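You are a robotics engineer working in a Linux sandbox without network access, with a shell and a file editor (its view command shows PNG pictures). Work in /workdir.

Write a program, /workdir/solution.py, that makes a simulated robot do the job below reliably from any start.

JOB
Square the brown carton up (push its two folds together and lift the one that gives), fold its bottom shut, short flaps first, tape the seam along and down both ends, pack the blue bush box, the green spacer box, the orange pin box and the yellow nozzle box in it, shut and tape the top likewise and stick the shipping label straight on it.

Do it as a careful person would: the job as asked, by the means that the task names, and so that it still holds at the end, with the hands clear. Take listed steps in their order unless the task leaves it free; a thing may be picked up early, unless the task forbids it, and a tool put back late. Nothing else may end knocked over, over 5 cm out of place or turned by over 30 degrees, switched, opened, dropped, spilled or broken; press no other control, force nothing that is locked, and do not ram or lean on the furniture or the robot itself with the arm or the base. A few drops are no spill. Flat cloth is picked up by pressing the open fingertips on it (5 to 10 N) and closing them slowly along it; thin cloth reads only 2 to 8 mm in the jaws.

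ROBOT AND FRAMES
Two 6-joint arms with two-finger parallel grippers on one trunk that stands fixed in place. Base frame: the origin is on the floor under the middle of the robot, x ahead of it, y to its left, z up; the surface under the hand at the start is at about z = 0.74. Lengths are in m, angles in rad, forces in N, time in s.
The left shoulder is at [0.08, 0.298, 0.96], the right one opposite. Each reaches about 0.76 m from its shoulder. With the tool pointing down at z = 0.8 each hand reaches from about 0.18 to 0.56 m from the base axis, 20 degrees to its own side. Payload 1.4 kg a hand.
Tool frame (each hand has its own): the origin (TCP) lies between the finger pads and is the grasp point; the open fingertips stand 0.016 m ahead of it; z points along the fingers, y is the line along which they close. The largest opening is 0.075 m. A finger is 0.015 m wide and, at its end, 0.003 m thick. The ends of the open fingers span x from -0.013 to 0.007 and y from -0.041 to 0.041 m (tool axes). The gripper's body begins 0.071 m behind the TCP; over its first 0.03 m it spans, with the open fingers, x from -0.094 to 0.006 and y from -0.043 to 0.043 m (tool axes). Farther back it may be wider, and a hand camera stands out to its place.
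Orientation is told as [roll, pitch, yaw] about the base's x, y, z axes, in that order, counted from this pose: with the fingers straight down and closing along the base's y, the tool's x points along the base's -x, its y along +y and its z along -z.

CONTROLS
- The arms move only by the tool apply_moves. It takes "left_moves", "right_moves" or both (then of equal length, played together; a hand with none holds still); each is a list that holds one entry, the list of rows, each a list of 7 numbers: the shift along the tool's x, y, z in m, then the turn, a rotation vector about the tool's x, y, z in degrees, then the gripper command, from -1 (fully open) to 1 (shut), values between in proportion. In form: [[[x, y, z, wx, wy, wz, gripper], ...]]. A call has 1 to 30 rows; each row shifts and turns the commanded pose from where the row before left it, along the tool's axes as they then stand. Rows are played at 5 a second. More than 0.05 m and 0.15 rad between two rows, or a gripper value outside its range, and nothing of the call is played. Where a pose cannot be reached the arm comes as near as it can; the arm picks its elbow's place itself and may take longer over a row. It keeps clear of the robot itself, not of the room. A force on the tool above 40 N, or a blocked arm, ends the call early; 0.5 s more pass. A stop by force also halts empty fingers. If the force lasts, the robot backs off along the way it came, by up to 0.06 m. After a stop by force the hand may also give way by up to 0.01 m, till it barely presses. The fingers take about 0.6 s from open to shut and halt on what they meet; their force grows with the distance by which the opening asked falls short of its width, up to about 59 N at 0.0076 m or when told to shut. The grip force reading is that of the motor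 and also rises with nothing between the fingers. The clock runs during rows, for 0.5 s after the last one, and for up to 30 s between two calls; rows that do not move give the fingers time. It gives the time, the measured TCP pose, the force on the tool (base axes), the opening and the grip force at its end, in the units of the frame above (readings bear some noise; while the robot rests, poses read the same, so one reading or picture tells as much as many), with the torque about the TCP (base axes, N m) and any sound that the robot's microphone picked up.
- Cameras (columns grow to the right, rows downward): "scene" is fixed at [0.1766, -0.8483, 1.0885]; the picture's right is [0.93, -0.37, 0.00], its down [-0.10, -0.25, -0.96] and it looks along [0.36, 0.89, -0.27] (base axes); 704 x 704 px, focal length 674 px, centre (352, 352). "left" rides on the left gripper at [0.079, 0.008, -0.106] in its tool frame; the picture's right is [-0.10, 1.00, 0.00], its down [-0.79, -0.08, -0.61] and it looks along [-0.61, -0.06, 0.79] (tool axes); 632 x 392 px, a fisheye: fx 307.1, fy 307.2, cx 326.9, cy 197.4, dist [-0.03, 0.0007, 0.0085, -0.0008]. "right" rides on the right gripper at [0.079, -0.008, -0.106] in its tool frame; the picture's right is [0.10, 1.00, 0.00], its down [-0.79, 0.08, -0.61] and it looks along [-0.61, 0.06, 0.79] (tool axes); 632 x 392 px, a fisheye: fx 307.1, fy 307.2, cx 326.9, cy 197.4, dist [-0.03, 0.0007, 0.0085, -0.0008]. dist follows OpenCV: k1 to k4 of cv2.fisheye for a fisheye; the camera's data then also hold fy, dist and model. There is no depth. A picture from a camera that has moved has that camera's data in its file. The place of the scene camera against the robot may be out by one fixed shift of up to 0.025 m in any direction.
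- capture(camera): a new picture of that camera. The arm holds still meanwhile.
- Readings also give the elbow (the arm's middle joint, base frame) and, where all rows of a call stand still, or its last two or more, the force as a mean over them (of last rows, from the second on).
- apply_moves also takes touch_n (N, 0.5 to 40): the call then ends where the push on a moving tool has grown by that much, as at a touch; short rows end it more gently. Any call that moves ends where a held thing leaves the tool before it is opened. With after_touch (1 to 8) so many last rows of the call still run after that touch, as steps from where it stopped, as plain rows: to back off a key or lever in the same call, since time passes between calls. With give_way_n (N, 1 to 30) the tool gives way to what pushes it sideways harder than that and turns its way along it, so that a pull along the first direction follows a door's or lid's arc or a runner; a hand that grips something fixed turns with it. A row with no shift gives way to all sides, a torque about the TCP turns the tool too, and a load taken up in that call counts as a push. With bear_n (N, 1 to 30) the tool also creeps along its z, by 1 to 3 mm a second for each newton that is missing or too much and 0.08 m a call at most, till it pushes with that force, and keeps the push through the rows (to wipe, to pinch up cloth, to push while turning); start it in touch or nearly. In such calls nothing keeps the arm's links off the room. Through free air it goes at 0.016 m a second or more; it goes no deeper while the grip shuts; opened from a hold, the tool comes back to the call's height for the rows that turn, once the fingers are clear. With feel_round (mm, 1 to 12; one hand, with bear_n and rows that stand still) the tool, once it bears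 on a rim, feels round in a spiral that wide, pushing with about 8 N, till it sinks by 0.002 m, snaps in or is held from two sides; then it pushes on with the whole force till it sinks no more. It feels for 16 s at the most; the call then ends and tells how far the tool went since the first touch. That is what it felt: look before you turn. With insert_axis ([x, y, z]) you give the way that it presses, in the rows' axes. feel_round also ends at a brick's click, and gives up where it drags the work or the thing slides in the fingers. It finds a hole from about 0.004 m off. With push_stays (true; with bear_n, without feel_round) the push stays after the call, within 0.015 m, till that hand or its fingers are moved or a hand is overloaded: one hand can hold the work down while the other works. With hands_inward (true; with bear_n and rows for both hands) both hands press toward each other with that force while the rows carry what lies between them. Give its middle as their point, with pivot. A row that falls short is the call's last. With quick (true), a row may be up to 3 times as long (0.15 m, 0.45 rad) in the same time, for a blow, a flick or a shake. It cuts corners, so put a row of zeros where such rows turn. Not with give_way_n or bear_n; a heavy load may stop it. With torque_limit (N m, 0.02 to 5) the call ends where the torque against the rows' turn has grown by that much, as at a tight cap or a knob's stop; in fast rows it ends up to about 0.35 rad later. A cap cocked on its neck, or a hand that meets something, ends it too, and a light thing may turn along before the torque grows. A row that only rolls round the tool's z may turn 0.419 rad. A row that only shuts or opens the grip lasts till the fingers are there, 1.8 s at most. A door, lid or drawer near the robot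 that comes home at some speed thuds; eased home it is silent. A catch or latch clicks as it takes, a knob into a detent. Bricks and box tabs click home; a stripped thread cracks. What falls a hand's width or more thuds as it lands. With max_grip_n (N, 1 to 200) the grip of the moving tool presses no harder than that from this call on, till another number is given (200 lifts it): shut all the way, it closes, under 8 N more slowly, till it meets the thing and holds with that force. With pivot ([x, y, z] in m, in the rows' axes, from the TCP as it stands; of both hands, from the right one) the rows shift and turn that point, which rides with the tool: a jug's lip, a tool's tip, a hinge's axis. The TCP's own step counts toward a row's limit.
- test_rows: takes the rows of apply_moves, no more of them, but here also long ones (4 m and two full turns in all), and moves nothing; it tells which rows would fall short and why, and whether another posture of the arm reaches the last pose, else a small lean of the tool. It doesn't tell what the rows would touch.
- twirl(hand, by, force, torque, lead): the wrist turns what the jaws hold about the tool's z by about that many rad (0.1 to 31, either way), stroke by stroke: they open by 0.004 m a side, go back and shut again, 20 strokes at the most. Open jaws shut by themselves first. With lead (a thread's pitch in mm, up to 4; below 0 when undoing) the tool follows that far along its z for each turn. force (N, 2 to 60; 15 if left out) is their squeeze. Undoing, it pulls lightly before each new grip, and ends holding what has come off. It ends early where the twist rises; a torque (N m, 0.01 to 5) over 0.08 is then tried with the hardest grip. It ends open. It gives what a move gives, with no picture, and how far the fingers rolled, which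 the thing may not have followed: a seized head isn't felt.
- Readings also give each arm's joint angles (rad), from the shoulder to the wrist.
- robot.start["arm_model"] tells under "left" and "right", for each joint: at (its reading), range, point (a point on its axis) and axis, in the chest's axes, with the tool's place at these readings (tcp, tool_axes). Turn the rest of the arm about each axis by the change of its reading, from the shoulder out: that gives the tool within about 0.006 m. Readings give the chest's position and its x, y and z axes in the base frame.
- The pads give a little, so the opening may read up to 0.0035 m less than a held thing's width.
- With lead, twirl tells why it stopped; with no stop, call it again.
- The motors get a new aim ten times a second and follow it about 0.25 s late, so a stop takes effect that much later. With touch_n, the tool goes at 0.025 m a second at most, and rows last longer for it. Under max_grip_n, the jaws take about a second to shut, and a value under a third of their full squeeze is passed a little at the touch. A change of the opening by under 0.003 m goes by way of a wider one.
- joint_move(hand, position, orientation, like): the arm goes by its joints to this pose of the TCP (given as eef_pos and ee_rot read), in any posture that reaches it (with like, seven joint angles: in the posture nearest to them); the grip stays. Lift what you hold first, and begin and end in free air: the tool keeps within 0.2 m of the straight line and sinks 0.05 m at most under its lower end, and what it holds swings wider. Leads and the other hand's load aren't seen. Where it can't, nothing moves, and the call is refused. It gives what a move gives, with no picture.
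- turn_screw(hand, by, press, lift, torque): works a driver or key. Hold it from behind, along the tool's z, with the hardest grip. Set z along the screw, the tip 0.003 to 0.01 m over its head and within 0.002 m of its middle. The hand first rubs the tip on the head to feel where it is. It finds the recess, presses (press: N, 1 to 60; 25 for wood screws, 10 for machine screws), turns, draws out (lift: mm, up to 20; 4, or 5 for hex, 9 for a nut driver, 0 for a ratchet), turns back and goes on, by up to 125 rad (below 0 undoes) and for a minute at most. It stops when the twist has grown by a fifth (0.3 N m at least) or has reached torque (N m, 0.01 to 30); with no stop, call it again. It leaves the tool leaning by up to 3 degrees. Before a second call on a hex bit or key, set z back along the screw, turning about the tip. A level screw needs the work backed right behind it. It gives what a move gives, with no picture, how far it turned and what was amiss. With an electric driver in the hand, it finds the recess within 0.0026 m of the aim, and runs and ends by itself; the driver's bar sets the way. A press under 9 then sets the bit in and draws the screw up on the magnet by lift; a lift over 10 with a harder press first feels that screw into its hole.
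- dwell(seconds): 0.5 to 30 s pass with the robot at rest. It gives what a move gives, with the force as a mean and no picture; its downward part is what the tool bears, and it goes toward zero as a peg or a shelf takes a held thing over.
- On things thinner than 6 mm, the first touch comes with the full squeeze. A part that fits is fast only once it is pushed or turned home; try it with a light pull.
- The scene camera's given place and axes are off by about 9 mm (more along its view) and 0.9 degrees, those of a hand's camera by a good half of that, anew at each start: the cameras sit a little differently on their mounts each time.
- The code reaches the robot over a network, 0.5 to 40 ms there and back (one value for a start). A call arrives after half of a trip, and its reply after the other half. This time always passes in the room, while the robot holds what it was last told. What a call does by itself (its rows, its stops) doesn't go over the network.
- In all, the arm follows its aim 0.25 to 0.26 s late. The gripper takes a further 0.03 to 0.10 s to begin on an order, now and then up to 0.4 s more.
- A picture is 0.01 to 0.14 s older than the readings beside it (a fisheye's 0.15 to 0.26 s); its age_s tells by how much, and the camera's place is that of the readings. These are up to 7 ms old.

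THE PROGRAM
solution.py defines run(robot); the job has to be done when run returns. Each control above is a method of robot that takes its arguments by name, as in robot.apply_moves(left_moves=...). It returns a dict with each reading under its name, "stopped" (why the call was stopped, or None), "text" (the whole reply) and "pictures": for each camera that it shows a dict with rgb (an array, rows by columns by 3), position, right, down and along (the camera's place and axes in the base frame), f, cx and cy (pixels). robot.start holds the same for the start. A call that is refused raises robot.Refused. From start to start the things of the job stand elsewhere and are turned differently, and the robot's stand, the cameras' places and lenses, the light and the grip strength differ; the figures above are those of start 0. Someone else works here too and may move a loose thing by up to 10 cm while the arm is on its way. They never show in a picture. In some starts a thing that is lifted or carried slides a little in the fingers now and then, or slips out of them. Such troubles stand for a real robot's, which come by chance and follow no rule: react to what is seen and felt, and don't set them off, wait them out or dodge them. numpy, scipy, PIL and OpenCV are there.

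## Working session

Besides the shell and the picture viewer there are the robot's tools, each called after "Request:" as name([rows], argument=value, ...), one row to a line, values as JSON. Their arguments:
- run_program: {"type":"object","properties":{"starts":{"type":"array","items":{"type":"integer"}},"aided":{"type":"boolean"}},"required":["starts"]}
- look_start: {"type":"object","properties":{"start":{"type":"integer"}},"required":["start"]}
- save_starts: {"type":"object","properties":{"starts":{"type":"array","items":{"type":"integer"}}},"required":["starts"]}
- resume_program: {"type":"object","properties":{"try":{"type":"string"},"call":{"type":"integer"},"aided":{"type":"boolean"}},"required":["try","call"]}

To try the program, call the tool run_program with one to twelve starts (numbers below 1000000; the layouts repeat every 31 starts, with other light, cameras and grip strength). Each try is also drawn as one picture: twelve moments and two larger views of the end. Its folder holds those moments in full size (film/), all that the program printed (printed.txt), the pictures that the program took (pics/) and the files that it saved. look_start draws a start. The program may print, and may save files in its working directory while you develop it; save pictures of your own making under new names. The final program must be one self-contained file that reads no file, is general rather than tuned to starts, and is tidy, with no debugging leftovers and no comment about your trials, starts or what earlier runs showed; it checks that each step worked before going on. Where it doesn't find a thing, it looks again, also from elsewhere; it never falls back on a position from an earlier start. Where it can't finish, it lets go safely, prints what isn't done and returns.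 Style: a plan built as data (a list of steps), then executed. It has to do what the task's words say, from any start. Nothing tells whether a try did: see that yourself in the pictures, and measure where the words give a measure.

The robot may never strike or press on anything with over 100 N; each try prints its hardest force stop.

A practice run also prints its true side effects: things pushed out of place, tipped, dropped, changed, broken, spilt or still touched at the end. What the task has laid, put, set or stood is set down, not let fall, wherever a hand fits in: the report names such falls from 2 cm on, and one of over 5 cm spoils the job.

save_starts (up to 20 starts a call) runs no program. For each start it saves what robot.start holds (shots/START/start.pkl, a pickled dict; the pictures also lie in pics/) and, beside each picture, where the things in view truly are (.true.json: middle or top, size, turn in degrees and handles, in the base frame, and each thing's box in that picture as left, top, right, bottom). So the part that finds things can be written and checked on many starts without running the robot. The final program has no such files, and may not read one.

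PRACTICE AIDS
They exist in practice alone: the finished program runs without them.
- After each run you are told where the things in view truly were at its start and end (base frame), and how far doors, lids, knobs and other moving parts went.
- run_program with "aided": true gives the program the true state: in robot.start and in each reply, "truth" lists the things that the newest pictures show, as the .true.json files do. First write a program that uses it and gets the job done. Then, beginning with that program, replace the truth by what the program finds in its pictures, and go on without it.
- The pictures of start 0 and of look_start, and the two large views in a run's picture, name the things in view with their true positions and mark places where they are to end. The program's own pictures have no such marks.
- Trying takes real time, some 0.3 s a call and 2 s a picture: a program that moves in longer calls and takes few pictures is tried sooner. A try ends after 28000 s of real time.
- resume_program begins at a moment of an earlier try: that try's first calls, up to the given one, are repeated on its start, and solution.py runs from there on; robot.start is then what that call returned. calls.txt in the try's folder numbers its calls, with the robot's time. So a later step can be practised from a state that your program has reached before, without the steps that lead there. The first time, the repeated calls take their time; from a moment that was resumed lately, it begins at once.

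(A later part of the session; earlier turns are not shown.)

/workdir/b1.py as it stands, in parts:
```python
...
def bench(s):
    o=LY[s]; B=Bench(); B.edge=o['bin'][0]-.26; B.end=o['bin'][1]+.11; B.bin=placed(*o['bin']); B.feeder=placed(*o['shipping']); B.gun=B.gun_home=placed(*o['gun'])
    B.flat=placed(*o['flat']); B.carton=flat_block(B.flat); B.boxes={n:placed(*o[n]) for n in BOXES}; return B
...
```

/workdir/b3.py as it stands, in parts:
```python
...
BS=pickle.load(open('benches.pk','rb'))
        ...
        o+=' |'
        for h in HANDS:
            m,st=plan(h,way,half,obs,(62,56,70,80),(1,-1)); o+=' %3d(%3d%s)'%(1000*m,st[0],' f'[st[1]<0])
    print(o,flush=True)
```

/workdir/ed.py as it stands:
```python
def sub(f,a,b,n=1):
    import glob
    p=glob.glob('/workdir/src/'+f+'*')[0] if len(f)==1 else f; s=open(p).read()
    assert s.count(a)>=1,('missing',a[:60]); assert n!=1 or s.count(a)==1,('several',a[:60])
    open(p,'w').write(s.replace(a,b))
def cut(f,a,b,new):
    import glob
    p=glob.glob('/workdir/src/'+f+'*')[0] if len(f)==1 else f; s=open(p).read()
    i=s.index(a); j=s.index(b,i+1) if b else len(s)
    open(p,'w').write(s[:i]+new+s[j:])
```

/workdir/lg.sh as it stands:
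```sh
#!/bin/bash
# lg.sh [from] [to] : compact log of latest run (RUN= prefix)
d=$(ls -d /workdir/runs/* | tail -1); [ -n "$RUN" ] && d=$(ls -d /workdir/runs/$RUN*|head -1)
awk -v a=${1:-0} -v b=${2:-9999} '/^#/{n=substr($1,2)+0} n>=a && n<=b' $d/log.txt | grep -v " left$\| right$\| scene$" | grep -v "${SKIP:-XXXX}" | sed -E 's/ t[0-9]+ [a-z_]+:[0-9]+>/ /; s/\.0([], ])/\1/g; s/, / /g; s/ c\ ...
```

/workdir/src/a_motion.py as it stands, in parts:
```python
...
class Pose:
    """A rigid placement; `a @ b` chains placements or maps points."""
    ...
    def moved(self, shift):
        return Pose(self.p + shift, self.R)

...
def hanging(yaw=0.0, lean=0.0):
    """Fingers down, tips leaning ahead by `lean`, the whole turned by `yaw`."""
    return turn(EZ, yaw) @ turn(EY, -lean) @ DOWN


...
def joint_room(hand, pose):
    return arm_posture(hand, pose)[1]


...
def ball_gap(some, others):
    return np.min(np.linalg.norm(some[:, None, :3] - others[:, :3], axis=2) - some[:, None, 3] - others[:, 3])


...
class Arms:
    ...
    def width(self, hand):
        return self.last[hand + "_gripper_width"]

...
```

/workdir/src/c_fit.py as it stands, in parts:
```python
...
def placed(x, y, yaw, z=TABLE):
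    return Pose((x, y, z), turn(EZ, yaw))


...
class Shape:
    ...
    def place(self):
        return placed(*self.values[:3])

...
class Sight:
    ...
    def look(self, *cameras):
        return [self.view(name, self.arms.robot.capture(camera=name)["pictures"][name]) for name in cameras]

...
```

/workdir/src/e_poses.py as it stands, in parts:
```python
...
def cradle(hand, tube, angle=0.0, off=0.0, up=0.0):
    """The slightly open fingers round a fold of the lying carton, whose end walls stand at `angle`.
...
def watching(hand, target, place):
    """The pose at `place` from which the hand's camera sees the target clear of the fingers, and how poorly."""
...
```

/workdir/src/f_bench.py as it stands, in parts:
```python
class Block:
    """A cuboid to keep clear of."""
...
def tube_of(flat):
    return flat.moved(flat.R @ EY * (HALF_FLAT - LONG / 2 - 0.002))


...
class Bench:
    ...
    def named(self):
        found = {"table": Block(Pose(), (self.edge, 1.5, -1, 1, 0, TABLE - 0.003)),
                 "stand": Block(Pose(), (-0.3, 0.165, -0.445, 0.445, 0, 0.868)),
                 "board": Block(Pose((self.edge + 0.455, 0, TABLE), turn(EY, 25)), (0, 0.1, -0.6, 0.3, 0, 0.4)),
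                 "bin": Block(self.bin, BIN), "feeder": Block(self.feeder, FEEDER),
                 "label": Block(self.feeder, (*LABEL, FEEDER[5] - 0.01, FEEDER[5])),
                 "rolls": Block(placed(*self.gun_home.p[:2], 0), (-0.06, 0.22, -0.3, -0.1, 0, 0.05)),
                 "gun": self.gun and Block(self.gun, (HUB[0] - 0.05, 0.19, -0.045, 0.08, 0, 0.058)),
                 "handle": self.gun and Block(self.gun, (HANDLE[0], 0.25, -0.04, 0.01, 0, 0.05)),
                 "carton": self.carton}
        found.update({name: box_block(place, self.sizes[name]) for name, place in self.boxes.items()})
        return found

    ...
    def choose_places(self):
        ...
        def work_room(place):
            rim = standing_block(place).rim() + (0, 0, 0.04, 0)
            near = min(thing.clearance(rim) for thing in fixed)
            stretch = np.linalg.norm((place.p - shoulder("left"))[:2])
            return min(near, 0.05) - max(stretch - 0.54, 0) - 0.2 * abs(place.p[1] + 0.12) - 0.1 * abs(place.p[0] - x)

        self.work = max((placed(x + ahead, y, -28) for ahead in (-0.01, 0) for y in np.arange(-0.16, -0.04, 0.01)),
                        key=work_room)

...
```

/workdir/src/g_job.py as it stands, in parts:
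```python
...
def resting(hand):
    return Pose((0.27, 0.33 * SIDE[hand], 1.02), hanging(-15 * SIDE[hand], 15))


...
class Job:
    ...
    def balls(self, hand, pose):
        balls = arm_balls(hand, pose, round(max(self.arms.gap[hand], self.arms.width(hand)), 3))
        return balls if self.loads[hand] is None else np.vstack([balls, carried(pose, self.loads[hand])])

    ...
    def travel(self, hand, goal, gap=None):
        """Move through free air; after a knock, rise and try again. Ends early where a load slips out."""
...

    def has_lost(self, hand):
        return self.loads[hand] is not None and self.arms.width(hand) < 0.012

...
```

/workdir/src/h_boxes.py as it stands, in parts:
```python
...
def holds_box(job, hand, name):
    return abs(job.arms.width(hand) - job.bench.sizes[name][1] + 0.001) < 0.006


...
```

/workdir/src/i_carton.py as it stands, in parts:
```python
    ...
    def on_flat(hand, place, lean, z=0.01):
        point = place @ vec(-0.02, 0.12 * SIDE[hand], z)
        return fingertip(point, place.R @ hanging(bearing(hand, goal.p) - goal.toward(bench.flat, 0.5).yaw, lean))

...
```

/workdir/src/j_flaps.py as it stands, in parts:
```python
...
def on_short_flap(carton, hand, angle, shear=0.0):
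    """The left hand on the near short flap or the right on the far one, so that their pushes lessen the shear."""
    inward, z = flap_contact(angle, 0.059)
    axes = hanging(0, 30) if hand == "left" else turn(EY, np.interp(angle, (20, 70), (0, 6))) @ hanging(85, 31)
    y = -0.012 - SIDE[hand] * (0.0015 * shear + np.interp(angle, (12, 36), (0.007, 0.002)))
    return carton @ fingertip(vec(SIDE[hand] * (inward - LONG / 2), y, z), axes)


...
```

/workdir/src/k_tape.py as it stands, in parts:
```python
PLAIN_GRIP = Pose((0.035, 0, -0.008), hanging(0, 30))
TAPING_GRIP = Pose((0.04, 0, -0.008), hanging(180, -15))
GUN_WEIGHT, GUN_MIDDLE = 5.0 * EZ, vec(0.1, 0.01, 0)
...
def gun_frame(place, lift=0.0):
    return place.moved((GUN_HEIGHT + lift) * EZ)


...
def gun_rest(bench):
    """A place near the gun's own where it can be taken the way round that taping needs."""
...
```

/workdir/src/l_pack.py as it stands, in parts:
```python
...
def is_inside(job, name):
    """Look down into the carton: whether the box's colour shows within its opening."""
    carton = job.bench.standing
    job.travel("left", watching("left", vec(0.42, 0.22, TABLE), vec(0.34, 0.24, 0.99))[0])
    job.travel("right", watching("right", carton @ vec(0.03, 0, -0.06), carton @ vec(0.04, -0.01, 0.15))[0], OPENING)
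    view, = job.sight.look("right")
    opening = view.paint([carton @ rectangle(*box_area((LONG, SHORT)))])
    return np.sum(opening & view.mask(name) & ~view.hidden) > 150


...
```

View /workdir/m.png

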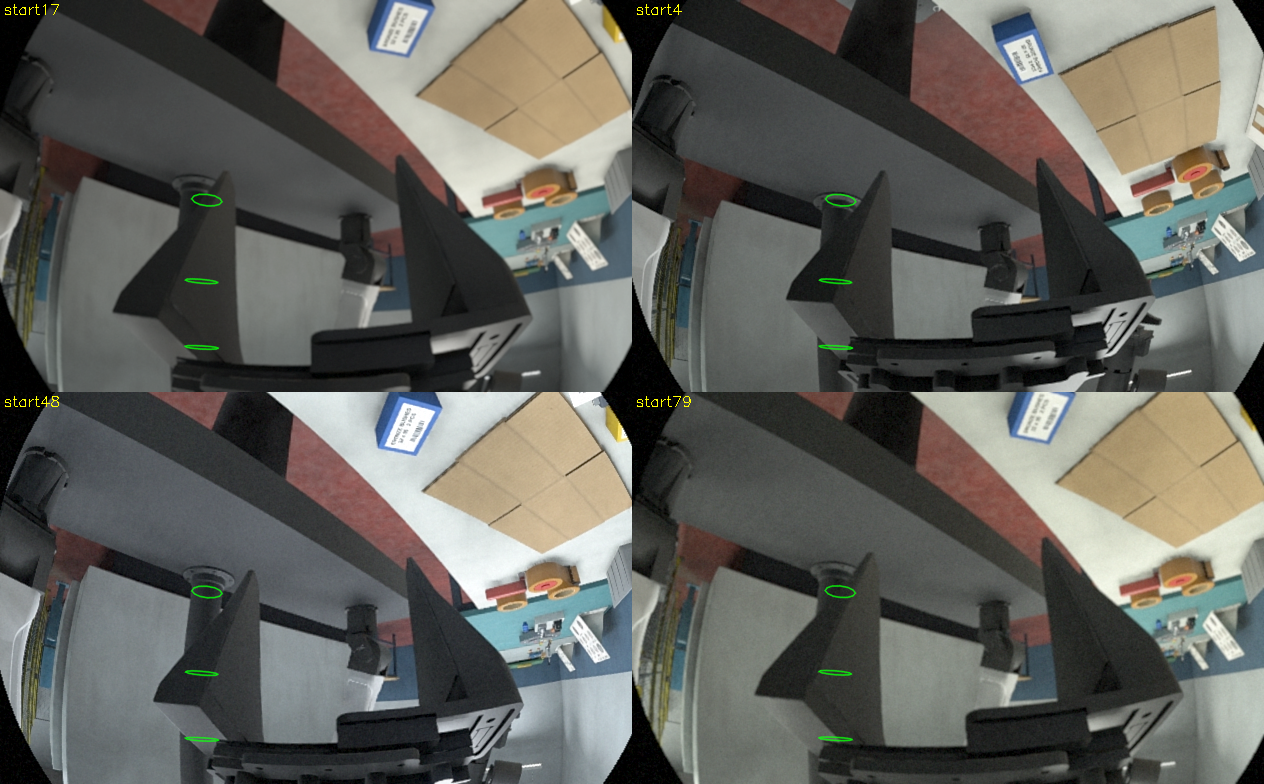

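```bash
cd /workdir && cat > e.py <<'E'
from ed import *
sub('k','hanging(180, -15))','hanging(180, -11))')
sub('f','''                 "board":''','''                 "mast": Block(Pose(), (-0.07, 0, -0.03, 0.03, 0.8, 1.8)),
                 "board":''')
sub('f','''max(stretch - 0.54, 0) - 0.2 * abs(place.p[1] + 0.12) - 0.1 * abs(place.p[0] - x)

        self.work = max((placed(x + ahead, y, -28) for ahead in (-0.01, 0) for y in np.arange(-0.16, -0.04, 0.01)),
                        key=work_room)''','''max(stretch - 0.548, 0) - 0.2 * abs(place.p[1] + 0.12)

        self.work = max((placed(max(0.41, x - 0.01), y, -28) for y in np.arange(-0.14, -0.04, 0.01)), key=work_room)''')
sub('h','abs(job.arms.width(hand) - job.bench.sizes[name][1] + 0.001) < 0.006','-0.007 < job.arms.width(hand) - job.bench.sizes[name][1] < 0.011')
cut('l','''    job.travel("left", watching("left", vec(0.42''','    opening =','''    job.travel("left", watching("left", carton @ vec(0.03, 0, -0.06), carton @ vec(-0.03, 0.01, 0.15))[0], OPENING)
    view, = job.sight.look("left")
''')
sub('g','''    def has_lost(''','''    def travel_both(self, goals, gaps):
        """Move one hand after the other, first the one that is more in the other's way."""
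        def room(hand):
            other = HANDS[hand == "left"]
            return min(ball_gap(self.balls(hand, goals[hand]), self.balls(other, self.arms.aim(other))), 0.08)

        order = sorted(HANDS, key=room, reverse=True)
        if room(order[0]) < 0.025:
            self.travel(order[1], resting(order[1]))
        for h in order:
            self.travel(h, goals[h], gaps[h] if isinstance(gaps, dict) else gaps)

    def has_lost(''')
sub('i','''        for h in HANDS:
            job.travel(h, on_flat(h, start, leans[h], 0.07), 0.0)
''','''        job.travel_both({h: on_flat(h, start, leans[h], 0.07) for h in HANDS}, 0.0)
''')
sub('i','''        for h in HANDS:
            job.travel(h, cradle(h, tube_of(bench.flat), 0, 0.007, 0.05), CRADLE_GAP)
''','''        job.travel_both({h: cradle(h, tube_of(bench.flat), 0, 0.007, 0.05) for h in HANDS}, CRADLE_GAP)
''')
sub('i','''        for h in HANDS:
            job.travel(h, tracks[h][0], CLAMP_GAPS[h])
''','''        job.travel_both({h: tracks[h][0] for h in HANDS}, CLAMP_GAPS)
''')
sub('j','''        for h in HANDS:
            job.travel(h, on_short_flap(planned, h, first).moved(0.05 * EZ), 0.0)
''','''        job.travel_both({h: on_short_flap(planned, h, first).moved(0.05 * EZ) for h in HANDS}, 0.0)
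''')
E
python3 e.py; rm benches.pk; cat > t.py <<'E'
from b3 import *
for s,B in BS.items():
    g=gun_rest(B); print(s,'%.2f>%.2f'%tuple(joint_room('right',gun_frame(p)@TAPING_GRIP) for p in (B.gun,g)),mm(B.work.p[:2]),end='; ')
E
python3 t.py; for s in 4 13 17 21; do RUN=076_start$s ./lg.sh 0 260 | sed -n '/== 5/,/== 6/p' | grep "fit card" | cut -c12-70; echo; done
```

```text
0 -0.33>0.28 [410 -120]; 1 -0.11>0.26 [410 -120]; 2 -0.32>0.28 [410 -120]; 3 -0.44>0.20 [420 -110]; 4 -0.25>0.30 [410 -120]; 5 -0.13>0.23 [420 -110]; 6 -0.32>0.23 [410 -120]; 7 -0.01>0.22 [410 -120]; 8 0.25>0.25 [410 -120]; 9 -0.43>0.31 [410 -120]; 10 0.09>0.27 [410 -120]; 11 -0.35>0.20 [410 -120]; 12 -0.13>0.24 [410 -120]; 13 -0.04>0.32 [410 -120]; 14 -0.30>0.25 [420 -110]; 15 0.15>0.33 [410 -120]; 16 0.00>0.37 [410 -120]; 17 -0.02>0.34 [410 -120]; 18 -0.59>0.32 [420 -110]; 19 -0.15>0.21 [410 -120]; 20 -0.14>0.22 [410 -120]; 21 -0.04>0.32 [410 -120]; 22 -0.44>0.26 [470 -60]; 23 -0.45>0.29 [420 -110]; 24 -0.27>0.26 [470 -60]; 25 -0.23>0.32 [410 -120]; 26 -0.23>0.32 [470 -60]; 27 -0.27>0.28 [410 -120]; 28 -0.10>0.27 [420 -110]; 29 -0.23>0.31 [420 -110]; 30 -0.04>0.32 [420 -110];  [397 -124] [-29 7 -2 1 0 -1 -1 2 1 1] a0.92 n442
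 [412 -134] [-25 0 90 -1 90 2 -0 -2 -0 0] a0.92 n374
 [407 -132] [-25 -0 45 1 49 -1 -0 -1 -0 0] a0.89 n397
 [408 -129] [-24 -0 46 -1 47 2 -1 -1 -1 0] a0.90 n464
 [397 -126] [-27 4 46 -2 47 2 -0 -2 -1 -1] a0.87 n376
 [395 -128] [-27 3 54 0 48 -0 0 -2 -0 0] a0.90 n383
 [399 -128] [-28 3 90 -2 90 2 -0 -2 -1 0] a0.93 n346
 [391 -121] [-27 3 95 -2 90 -1 -0 -2 -0 0] a0.88 n275
 [393 -124] [-27 3 90 91 87 91 -0 3 0 -0] a0.87 n497

 [396 -110] [-29 4 1 0 1 -1 -0 -0 0 -0] a0.90 n400
 [414 -124] [-26 -3 90 -1 90 1 -0 -1 -0 0] a0.90 n372
 [413 -121] [-26 -2 45 -1 49 -1 -0 -1 -0 2] a0.88 n402
 [414 -119] [-27 -2 48 -3 48 -0 0 -2 -1 -0] a0.87 n457
 [391 -117] [-28 1 48 -2 48 3 -1 -2 -1 0] a0.92 n480
 [389 -118] [-28 1 54 -0 49 -0 -0 -1 -0 0] a0.92 n422
 [392 -118] [-28 2 90 -1 90 3 -0 -2 -1 0] a0.93 n403
 [386 -111] [-28 1 95 -1 90 0 -0 -3 -0 0] a0.90 n324
 [390 -112] [-28 1 90 91 90 89 -1 3 -1 0] a0.90 n510

 [390 -117] [-30 5 2 -1 -1 2 -0 -0 -0 0] a0.88 n444
 [406 -128] [-29 -3 90 -2 90 6 -1 -1 -0 0] a0.73 n396
 [405 -130] [-28 -2 45 -0 49 -1 -0 -0 0 1] a0.80 n442
 [406 -127] [-28 -3 36 -2 48 2 -1 -2 -0 0] a0.82 n515
 [394 -121] [-29 1 25 -1 47 3 -0 -2 -1 -1] a0.83 n477
 [392 -125] [-29 0 33 -0 49 0 -0 -0 -1 1] a0.82 n435
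 [396 -126] [-28 1 90 -1 90 5 -1 -0 -0 0] a0.86 n385
 [386 -118] [-29 -1 95 -2 90 1 -0 -2 -0 0] a0.76 n300
 [393 -127] [-28 -0 90 92 90 88 0 5 0 -0] a0.82 n523

 [401 -123] [-31 7 0 -2 0 0 -0 -0 -0 1] a0.88 n427
 [429 -170] [-23 -9 90 -4 90 0 0 6 2 0] a0.53 n342
 [459 -165] [-25 6 90 -1 90 -1 -0 1 -0 0] a0.63 n312
 [459 -165] [-25 5 90 -1 90 -0 -1 1 -0 0] a0.86 n312
 [462 -163] [-25 6 45 -1 27 -1 -1 -0 -1 -2] a0.79 n386
 [464 -161] [-24 6 37 -4 28 1 1 -0 -1 -0] a0.85 n395
 [404 -114] [-27 4 22 -5 27 -1 0 -1 -1 0] a0.82 n350
 [404 -117] [-27 4 13 -3 26 -0 -0 0 -0 0] a0.84 n433
 [400 -114] [-28 3 14 -3 25 -0 0 0 -0 -1] a0.89 n412
 [396 -118] [-28 3 12 -1 28 -1 -1 0 -0 -0] a0.85 n370
 [407 -123] [-27 2 90 -2 90 1 -0 0 -0 0] a0.94 n339
 [402 -120] [-29 -1 95 -1 90 0 -1 -1 -1 0] a0.89 n290
 [403 -125] [-30 -1 90 92 90 91 0 2 -1 0] a0.90 n508
```

```bash
cd /workdir && ls && wc -l src/*.py && cat h.py && cat dev.py && cat build.sh lg.sh v.sh
```

```text
__pycache__
anch.pk
b1.py
b2.py
b3.py
b4.py
benches.pk
build.sh
camerr.pk
dev.py
e.py
ed.py
g.py
h.py
k1.py
lay.png
lay.py
lay2.py
layouts.pk
lf.sh
lg.sh
m.png
m1.png
m2.png
matches.pk
mont.py
o1.txt
o2.txt
old
old2
p1.py
p2.py
p3.py
p4.py
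p5.py
p6.py
p7.py
pics
rows.pk
runs
s1.py
s2.py
s3.py
s4.py
shots
sim.py
solution.py
src
start0
t.py
t3.py
t4.py
t5.py
tr.py
v.sh
z.png
   343 src/a_motion.py
   102 src/b_camera.py
   226 src/c_fit.py
   134 src/d_things.py
    69 src/e_poses.py
   175 src/f_bench.py
   185 src/g_job.py
   107 src/h_boxes.py
   252 src/i_carton.py
   136 src/j_flaps.py
   191 src/k_tape.py
    46 src/l_pack.py
   127 src/m_label.py
    36 src/z_plan.py
  2129 total
import sys; sys.path.insert(0,'/workdir')
from dev import *
def run(robot): harness(robot)
import glob, os, sys, time, pickle, traceback, shutil
SRC=os.environ.get('SRC','/workdir/src')
_text=''
for _f in sorted(glob.glob(SRC+'/*.py')):
    _t=open(_f).read(); _text+=_t; exec(compile(_t, _f, 'exec'))
del run
np.set_printoptions(precision=3,suppress=True,linewidth=170)
mm=lambda v:'['+' '.join('%d'%round(1000*x) for x in np.ravel(v))+']'
rd=lambda v:'['+' '.join('%d'%round(x) for x in np.ravel(v))+']'
def draw(im,v,pts,col=(0,255,0),s=1,closed=False,pose=None):
    pts=np.array(pts,float)
    if closed: pts=np.vstack([pts,pts[:1]])
    P=np.vstack([np.linspace(a,b,12) for a,b in zip(pts[:-1],pts[1:])])
    uv=(v.project(P,pose)+.5)*s-.5
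    cv2.polylines(im,[np.round(np.clip(uv,-5000,5000)*8).astype(np.int32)],False,col,1,cv2.LINE_AA,3)
def canvas(v,s=1): return cv2.resize(np.ascontiguousarray(v.rgb[...,::-1]),None,fx=s,fy=s,interpolation=cv2.INTER_CUBIC)
def overlay(v,shapes,s=1):
    im=canvas(v,s); h=cv2.resize(v.hidden.astype(np.uint8),im.shape[1::-1])>0; im[h]=im[h]*.7
    for sh in shapes:
        if sh.carrier and not len(sh.values) and sh.carrier!=v.name: continue
        C=sh.build(sh.values); C=v.tools[sh.carrier]@C if sh.carrier else C
        for c,F in sh.parts:
            for f in F: draw(im,v,C[list(f)],s=s,closed=True)
    return im
class Proxy:
    def __init__(s,robot): s.robot,s.start,s.Refused,s.n,s.t=robot,robot.start,robot.Refused,0,robot.start['t']; s.T={}; s.now={}; s.job=None; s.note(robot.start); s.log=open('log.txt','w',1)
    def note(s,r):
        s.t=r.get('t',s.t)
        if r.get('truth'): s.now={x['name']:x for x in r['truth']}; s.T.update(s.now)
    def __getattr__(s,name):
        def call(**k):
            r=getattr(s.robot,name)(**k); s.n+=1; s.note(r)
            who=[f for f in traceback.extract_stack()[:-1] if '/src' in f.filename and 'a_motion' not in f.filename and 'c_fit' not in f.filename or f.filename.endswith('solution.py')]
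            o='#%d t%.0f %s'%(s.n,s.t,'>'.join('%s:%d'%(f.name,f.lineno) for f in who[-2:]))
            if name=='capture': r['pictures'][k['camera']]['call']=s.n; s.log.write(o+' '+k['camera']+'\n'); return r
            notes=[l[:130] for l in r['text'].split('\n') if not l.startswith(('left_','right_','t:','chest','stops so')) and 'joints allow' not in l]
            if [x for x in notes if x not in('heard: rip','heard: snap') and 'as much as was asked' not in x]: print('  NOTE',o,*notes)
            for h in HANDS:
                if h+'_moves' in k: o+=' |%s %s F%s w%.1f'%(h[0],mm(r[h+'_eef_pos']),rd(r[h+'_contact_force']),1000*r[h+'_gripper_width'])
            s.log.write(o+' '+carton_text(s.now)+' '.join(notes)+'\n')
            return r
        return call
def carton_text(T):
    o=''
    for n,x in T.items():
        if n=='brown carton inside': o+='in%s y%s '%(mm(x['top']),x['yaw'])
        elif n=='brown carton': o+='c%s t%s '%(mm(x['centre']),x['tilt'])
    return o+' '.join('%s=%.0f'%(''.join(w[0] for w in n.split()[2:]),x['now']) for n,x in sorted(T.items()) if 'now' in x and (abs(x['now'])>2 or 'right wall' in n) and 'left wall' not in n and 'back wall' not in n)
R=None; DRAWN={}
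_view=Sight.view
def view(self,name,picture):
    v=_view(self,name,picture); v.call=picture.get('call',0)
    if R:
        pickle.dump(dict(name=name,pic=picture,T=R.now,last={k:x for k,x in self.arms.last.items() if k not in('pictures','truth')},errors=self.errors,white=self.white),open('v%03d.pkl'%v.call,'wb'))
        DRAWN[v.call]=(v,{})
    return v
Sight.view=view
_fit=Sight.fit
def fit(self,views,shapes,*a,**k):
    _fit(self,views,shapes,*a,**k)
    if R:
        for v in views:
            for sh in shapes: DRAWN.setdefault(v.call,(v,{}))[1][str(sh.parts)[:40]+str(sh.carrier)]=sh
        if max(sh.agreement for sh in shapes)>.3: R.log.write('   fit '+' '.join('%s %s %s a%.2f n%d'%(sh.parts[0][0],mm(sh.values[:2]),np.round(sh.values[2:],3 if sh.carrier else 0).tolist(),sh.agreement,sh.sought) for sh in shapes if len(sh.values))+'\n')
Sight.fit=fit
def flush():
    for c,(v,sh) in DRAWN.items(): cv2.imwrite('o%03d_%s.png'%(c,v.name),overlay(v,sh.values()))
    DRAWN.clear()
def save(job,i):
    a=job.arms; r,l=a.robot,a.last; a.robot=None; a.last={k:x for k,x in l.items() if k not in('pictures','truth')}
    pickle.dump((job,i,R.n,R.T),open('state_%02d_%d_%.1f.pk'%(i,R.n,R.t),'wb')); a.robot,a.last=r,l
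def begin(robot,state=None):
    global R
    R=Proxy(robot); i=0
    if robot.start['t']>1:
        best=None
        for f in sorted(glob.glob('/workdir/runs/*/state_*.pk')):
            if abs(float(f.split('_')[-1][:-3])-robot.start['t'])<8:
                x=pickle.load(open(f,'rb')); e=sum(np.abs(vec(*x[0].arms.last[h+'_eef_pos'])-robot.start[h+'_eef_pos']).sum() for h in HANDS)+.002*abs(float(f.split('_')[-1][:-3])-robot.start['t'])
                if best is None or e<=best[0]: best=(e,f,x)
        job,i,R.n,T=best[2]; R.T={**T,**R.T}; print('from',best[1][14:],'%.4f'%best[0]); job.arms.robot=R; job.arms.last=robot.start
    else: job=Job(R)
    R.job=job; return job,i
def harness(robot,last=99,after=None):
    job,i=begin(robot)
    try:
        for i in range(i,min(last+1,len(PLAN))):
            title,step,*a=PLAN[i]; R.log.write('== %d %s\n'%(i,title)); step(job,*a); flush()
            job.arms.last=R.dwell(seconds=.5); save(job,i+1); print('%d#%d'%(i,R.n),end=' ')
        if after: after(job,R)
        if last==99: lab(job,'DONE')
    except Failed as e: print('FAILED',i,'#%d'%R.n,e)
    except Exception: print(traceback.format_exc()[-900:])
    flush()
def report(job,name):
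    B=job.bench
    if name=='survey': return 'edge %.2f end %.2f bin%s sq%s %d w%s'%(B.edge,B.end,mm(B.bin.p[:2]),mm(B.squaring.p[:2]),round(B.squaring.yaw),mm(B.work.p[:2]))
    return carton_text(R.now) if name!='make_room' else ''
def state(run,i):
    return pickle.load(open(glob.glob('/workdir/runs/%s*/state_%02d_*'%(run,i))[0],'rb'))
def loadview(f):
    d=pickle.load(open(f,'rb'))
    class X: start=dict(d['last'],pictures={})
    S=Sight(Arms(X)); S.white=d['white']; S.errors=d['errors']; S.arms.offsets={h:S.errors[S.SLOTS[h]][:6] for h in HANDS}
    return S.view(d['name'],d['pic']),S,d['T']
def show(job,tag='',frame=None,hands=HANDS,at=TIP):
    A=job.arms; F=frame or Pose(); o='%s #%d'%(tag,R.n)
    for h in hands:
        m=A.pose(h); p=at[h] if isinstance(at,dict) else at
        o+=' |%s %s r%s F%s'%(h[0],mm(F.inv()@(m@p)),rd(F.R.T@np.degrees(rotvec(m.R@A.aim(h).R.T))),rd(F.R.T@A.force(h)))
    print(o,carton_text(R.now))
def mark(job,i):
    job.arms.last=R.dwell(seconds=.5); save(job,i); print('mark #%d'%R.n)
def snap(job,*cams): job.sight.look(*(cams or ['scene'])); flush()
def ang(n):
    v=[x['now'] for k,x in R.now.items() if k.endswith(n)]
    return v[0] if v else None
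FINE={}
_play=Arms.play
def play(self,legs,**k):
    names=[f.name for f in traceback.extract_stack()]
    hit=[n for n in names if n in FINE]
    if not hit or 'swing' in names: return _play(self,legs,**k)
    for leg in legs:
        r=_play(self,[leg],**k)
        if FINE[hit[-1]]: snap(R.job,*FINE[hit[-1]].split())
        if r: return r
Arms.play=play
_begin=begin
def begin(robot):
    job,i=_begin(robot)
    vars(job.bench).setdefault('flaps',OPEN)
    for k,v in vars(Bench()).items(): vars(job.bench).setdefault(k,v)
    return job,i
def true_gun(A,gr):
    x=[x for x in A.last['truth'] if 'gun' in x['name']][0]; G=A.pose('right')@gr.inv()
    def mk(v): return Pose(G.p+v[:3],Rotation.from_rotvec(v[3:]).as_matrix()@G.R)
    def f(v):
        g=mk(v); r=[(g@vec(.0934,.017,0)-x['centre'])/.0003,[(np.degrees(np.arccos(g.R[2,2]))-x['tilt'])/.3,wrap(g.yaw-x['yaw'])/.3*min(1,3*np.hypot(*g.R[:2,0]))],v[:3]/.01,v[3:]/.03]
        if 'handles' in x: r.append((g.p-x['handles'][0])/.0003)
        return np.concatenate(r)
    return mk(least_squares(f,np.zeros(6)).x)
def gs(job,t=''):
    A=job.arms; K=job.bench.standing; gr=TAPING_GRIP
    f=lambda g:'%s s%.0f h%.0f t%.0f'%(mm(g@ROLLER),np.degrees(np.arcsin(g.R[2,2])),np.degrees(np.arcsin(g.R[0,2])),np.degrees(np.arctan2(g.R[0,0],-g.R[2,0])))
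    try: tr=f(K.inv()@true_gun(A,gr))
    except Exception: tr='?'
    c=R.now.get('brown carton')
    o='%s r%s true%s c%s %s'%(t,mm(K.inv()@A.pose('right')@gr.inv()@ROLLER),tr,mm(K.inv()@vec(*c['centre'])) if c else '',A.heard)
    q=arm_posture('right',A.pose('right'))[0]; J=twists('right',q); P=A.pose('right'); g=P@gr.inv()
    tau=STIFFNESS*(arm_posture('right',A.aim('right'))[0]-q)-J@np.r_[GUN_WEIGHT,np.cross(g@GUN_MIDDLE-P.p,GUN_WEIGHT)]
    M=J[:,:3]+np.cross(J[:,3:],g@ROLLER-P.p); w=vec(1,1,1,8,8,8)[:,None]; o+=' E'+rd(K.R.T@np.linalg.lstsq(M*w,tau*w[:,0],rcond=None)[0])
    open('gun.txt','a').write(o+'\n')
def trace_gun():
    _go=Arms.go
    def go(self,hand,*a,**k):
        r=_go(self,hand,*a,**k)
        if 'roll_tape' in [f.name for f in traceback.extract_stack()]: gs(R.job,str(R.n))
        return r
    Arms.go=go
_tc=tape_contrast
def tape_contrast(*a):
    r=_tc(*a)
    if R: R.log.write(('%.2f'%r if r is not None else '-')+(' ' if a[2] is not SEAM[-1][0] else ' contrast\n'))
    return r
def lab(job,t=''):
    x=R.now.get('shipping label'); K=job.bench.standing
    print(t,R.n,x and '%s %s %s y%.1f t%s %s'%(mm(x['centre']),mm(K.inv()@vec(*x['centre'])),mm(x['size']),wrap(x['yaw']+90-K.yaw,180),x['tilt'],x['foot_top_z']),'tip',mm(K.inv()@job.arms.pose('left')@TIP),'w%.1f'%(1000*job.arms.width('left')),job.arms.heard)
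#!/bin/bash
cd /workdir; cat src/*.py > final.py; python3 -m py_compile final.py && cp final.py solution.py; wc solution.py
#!/bin/bash
# lg.sh [from] [to] : compact log of latest run (RUN= prefix)
d=$(ls -d /workdir/runs/* | tail -1); [ -n "$RUN" ] && d=$(ls -d /workdir/runs/$RUN*|head -1)
awk -v a=${1:-0} -v b=${2:-9999} '/^#/{n=substr($1,2)+0} n>=a && n<=b' $d/log.txt | grep -v " left$\| right$\| scene$" | grep -v "${SKIP:-XXXX}" | sed -E 's/ t[0-9]+ [a-z_]+:[0-9]+>/ /; s/\.0([], ])/\1/g; s/, / /g; s/ c\[[-0-9 ]*\] t90//; s/w0 //g; s/ [a-z]bf=90//g; s/ [a-z_]*:([0-9]+) / :\1 /' | cut -c1-${W:-170}
#!/bin/bash
# v.sh cols width crop glob... (latest run)
d=$(ls -d /workdir/runs/* | tail -1); [ -n "$RUN" ] && d=$(ls -d /workdir/runs/$RUN*); cd $d
rm -f /workdir/m.png; c=$1; w=$2; crop=$3; shift 3; fs=""
for g in "$@"; do for f in $g; do if [[ $f == *scene* && $crop != - ]]; then fs="$fs $f@$crop"; else fs="$fs $f"; fi; done; done
python3 /workdir/mont.py $c $w $fs
```

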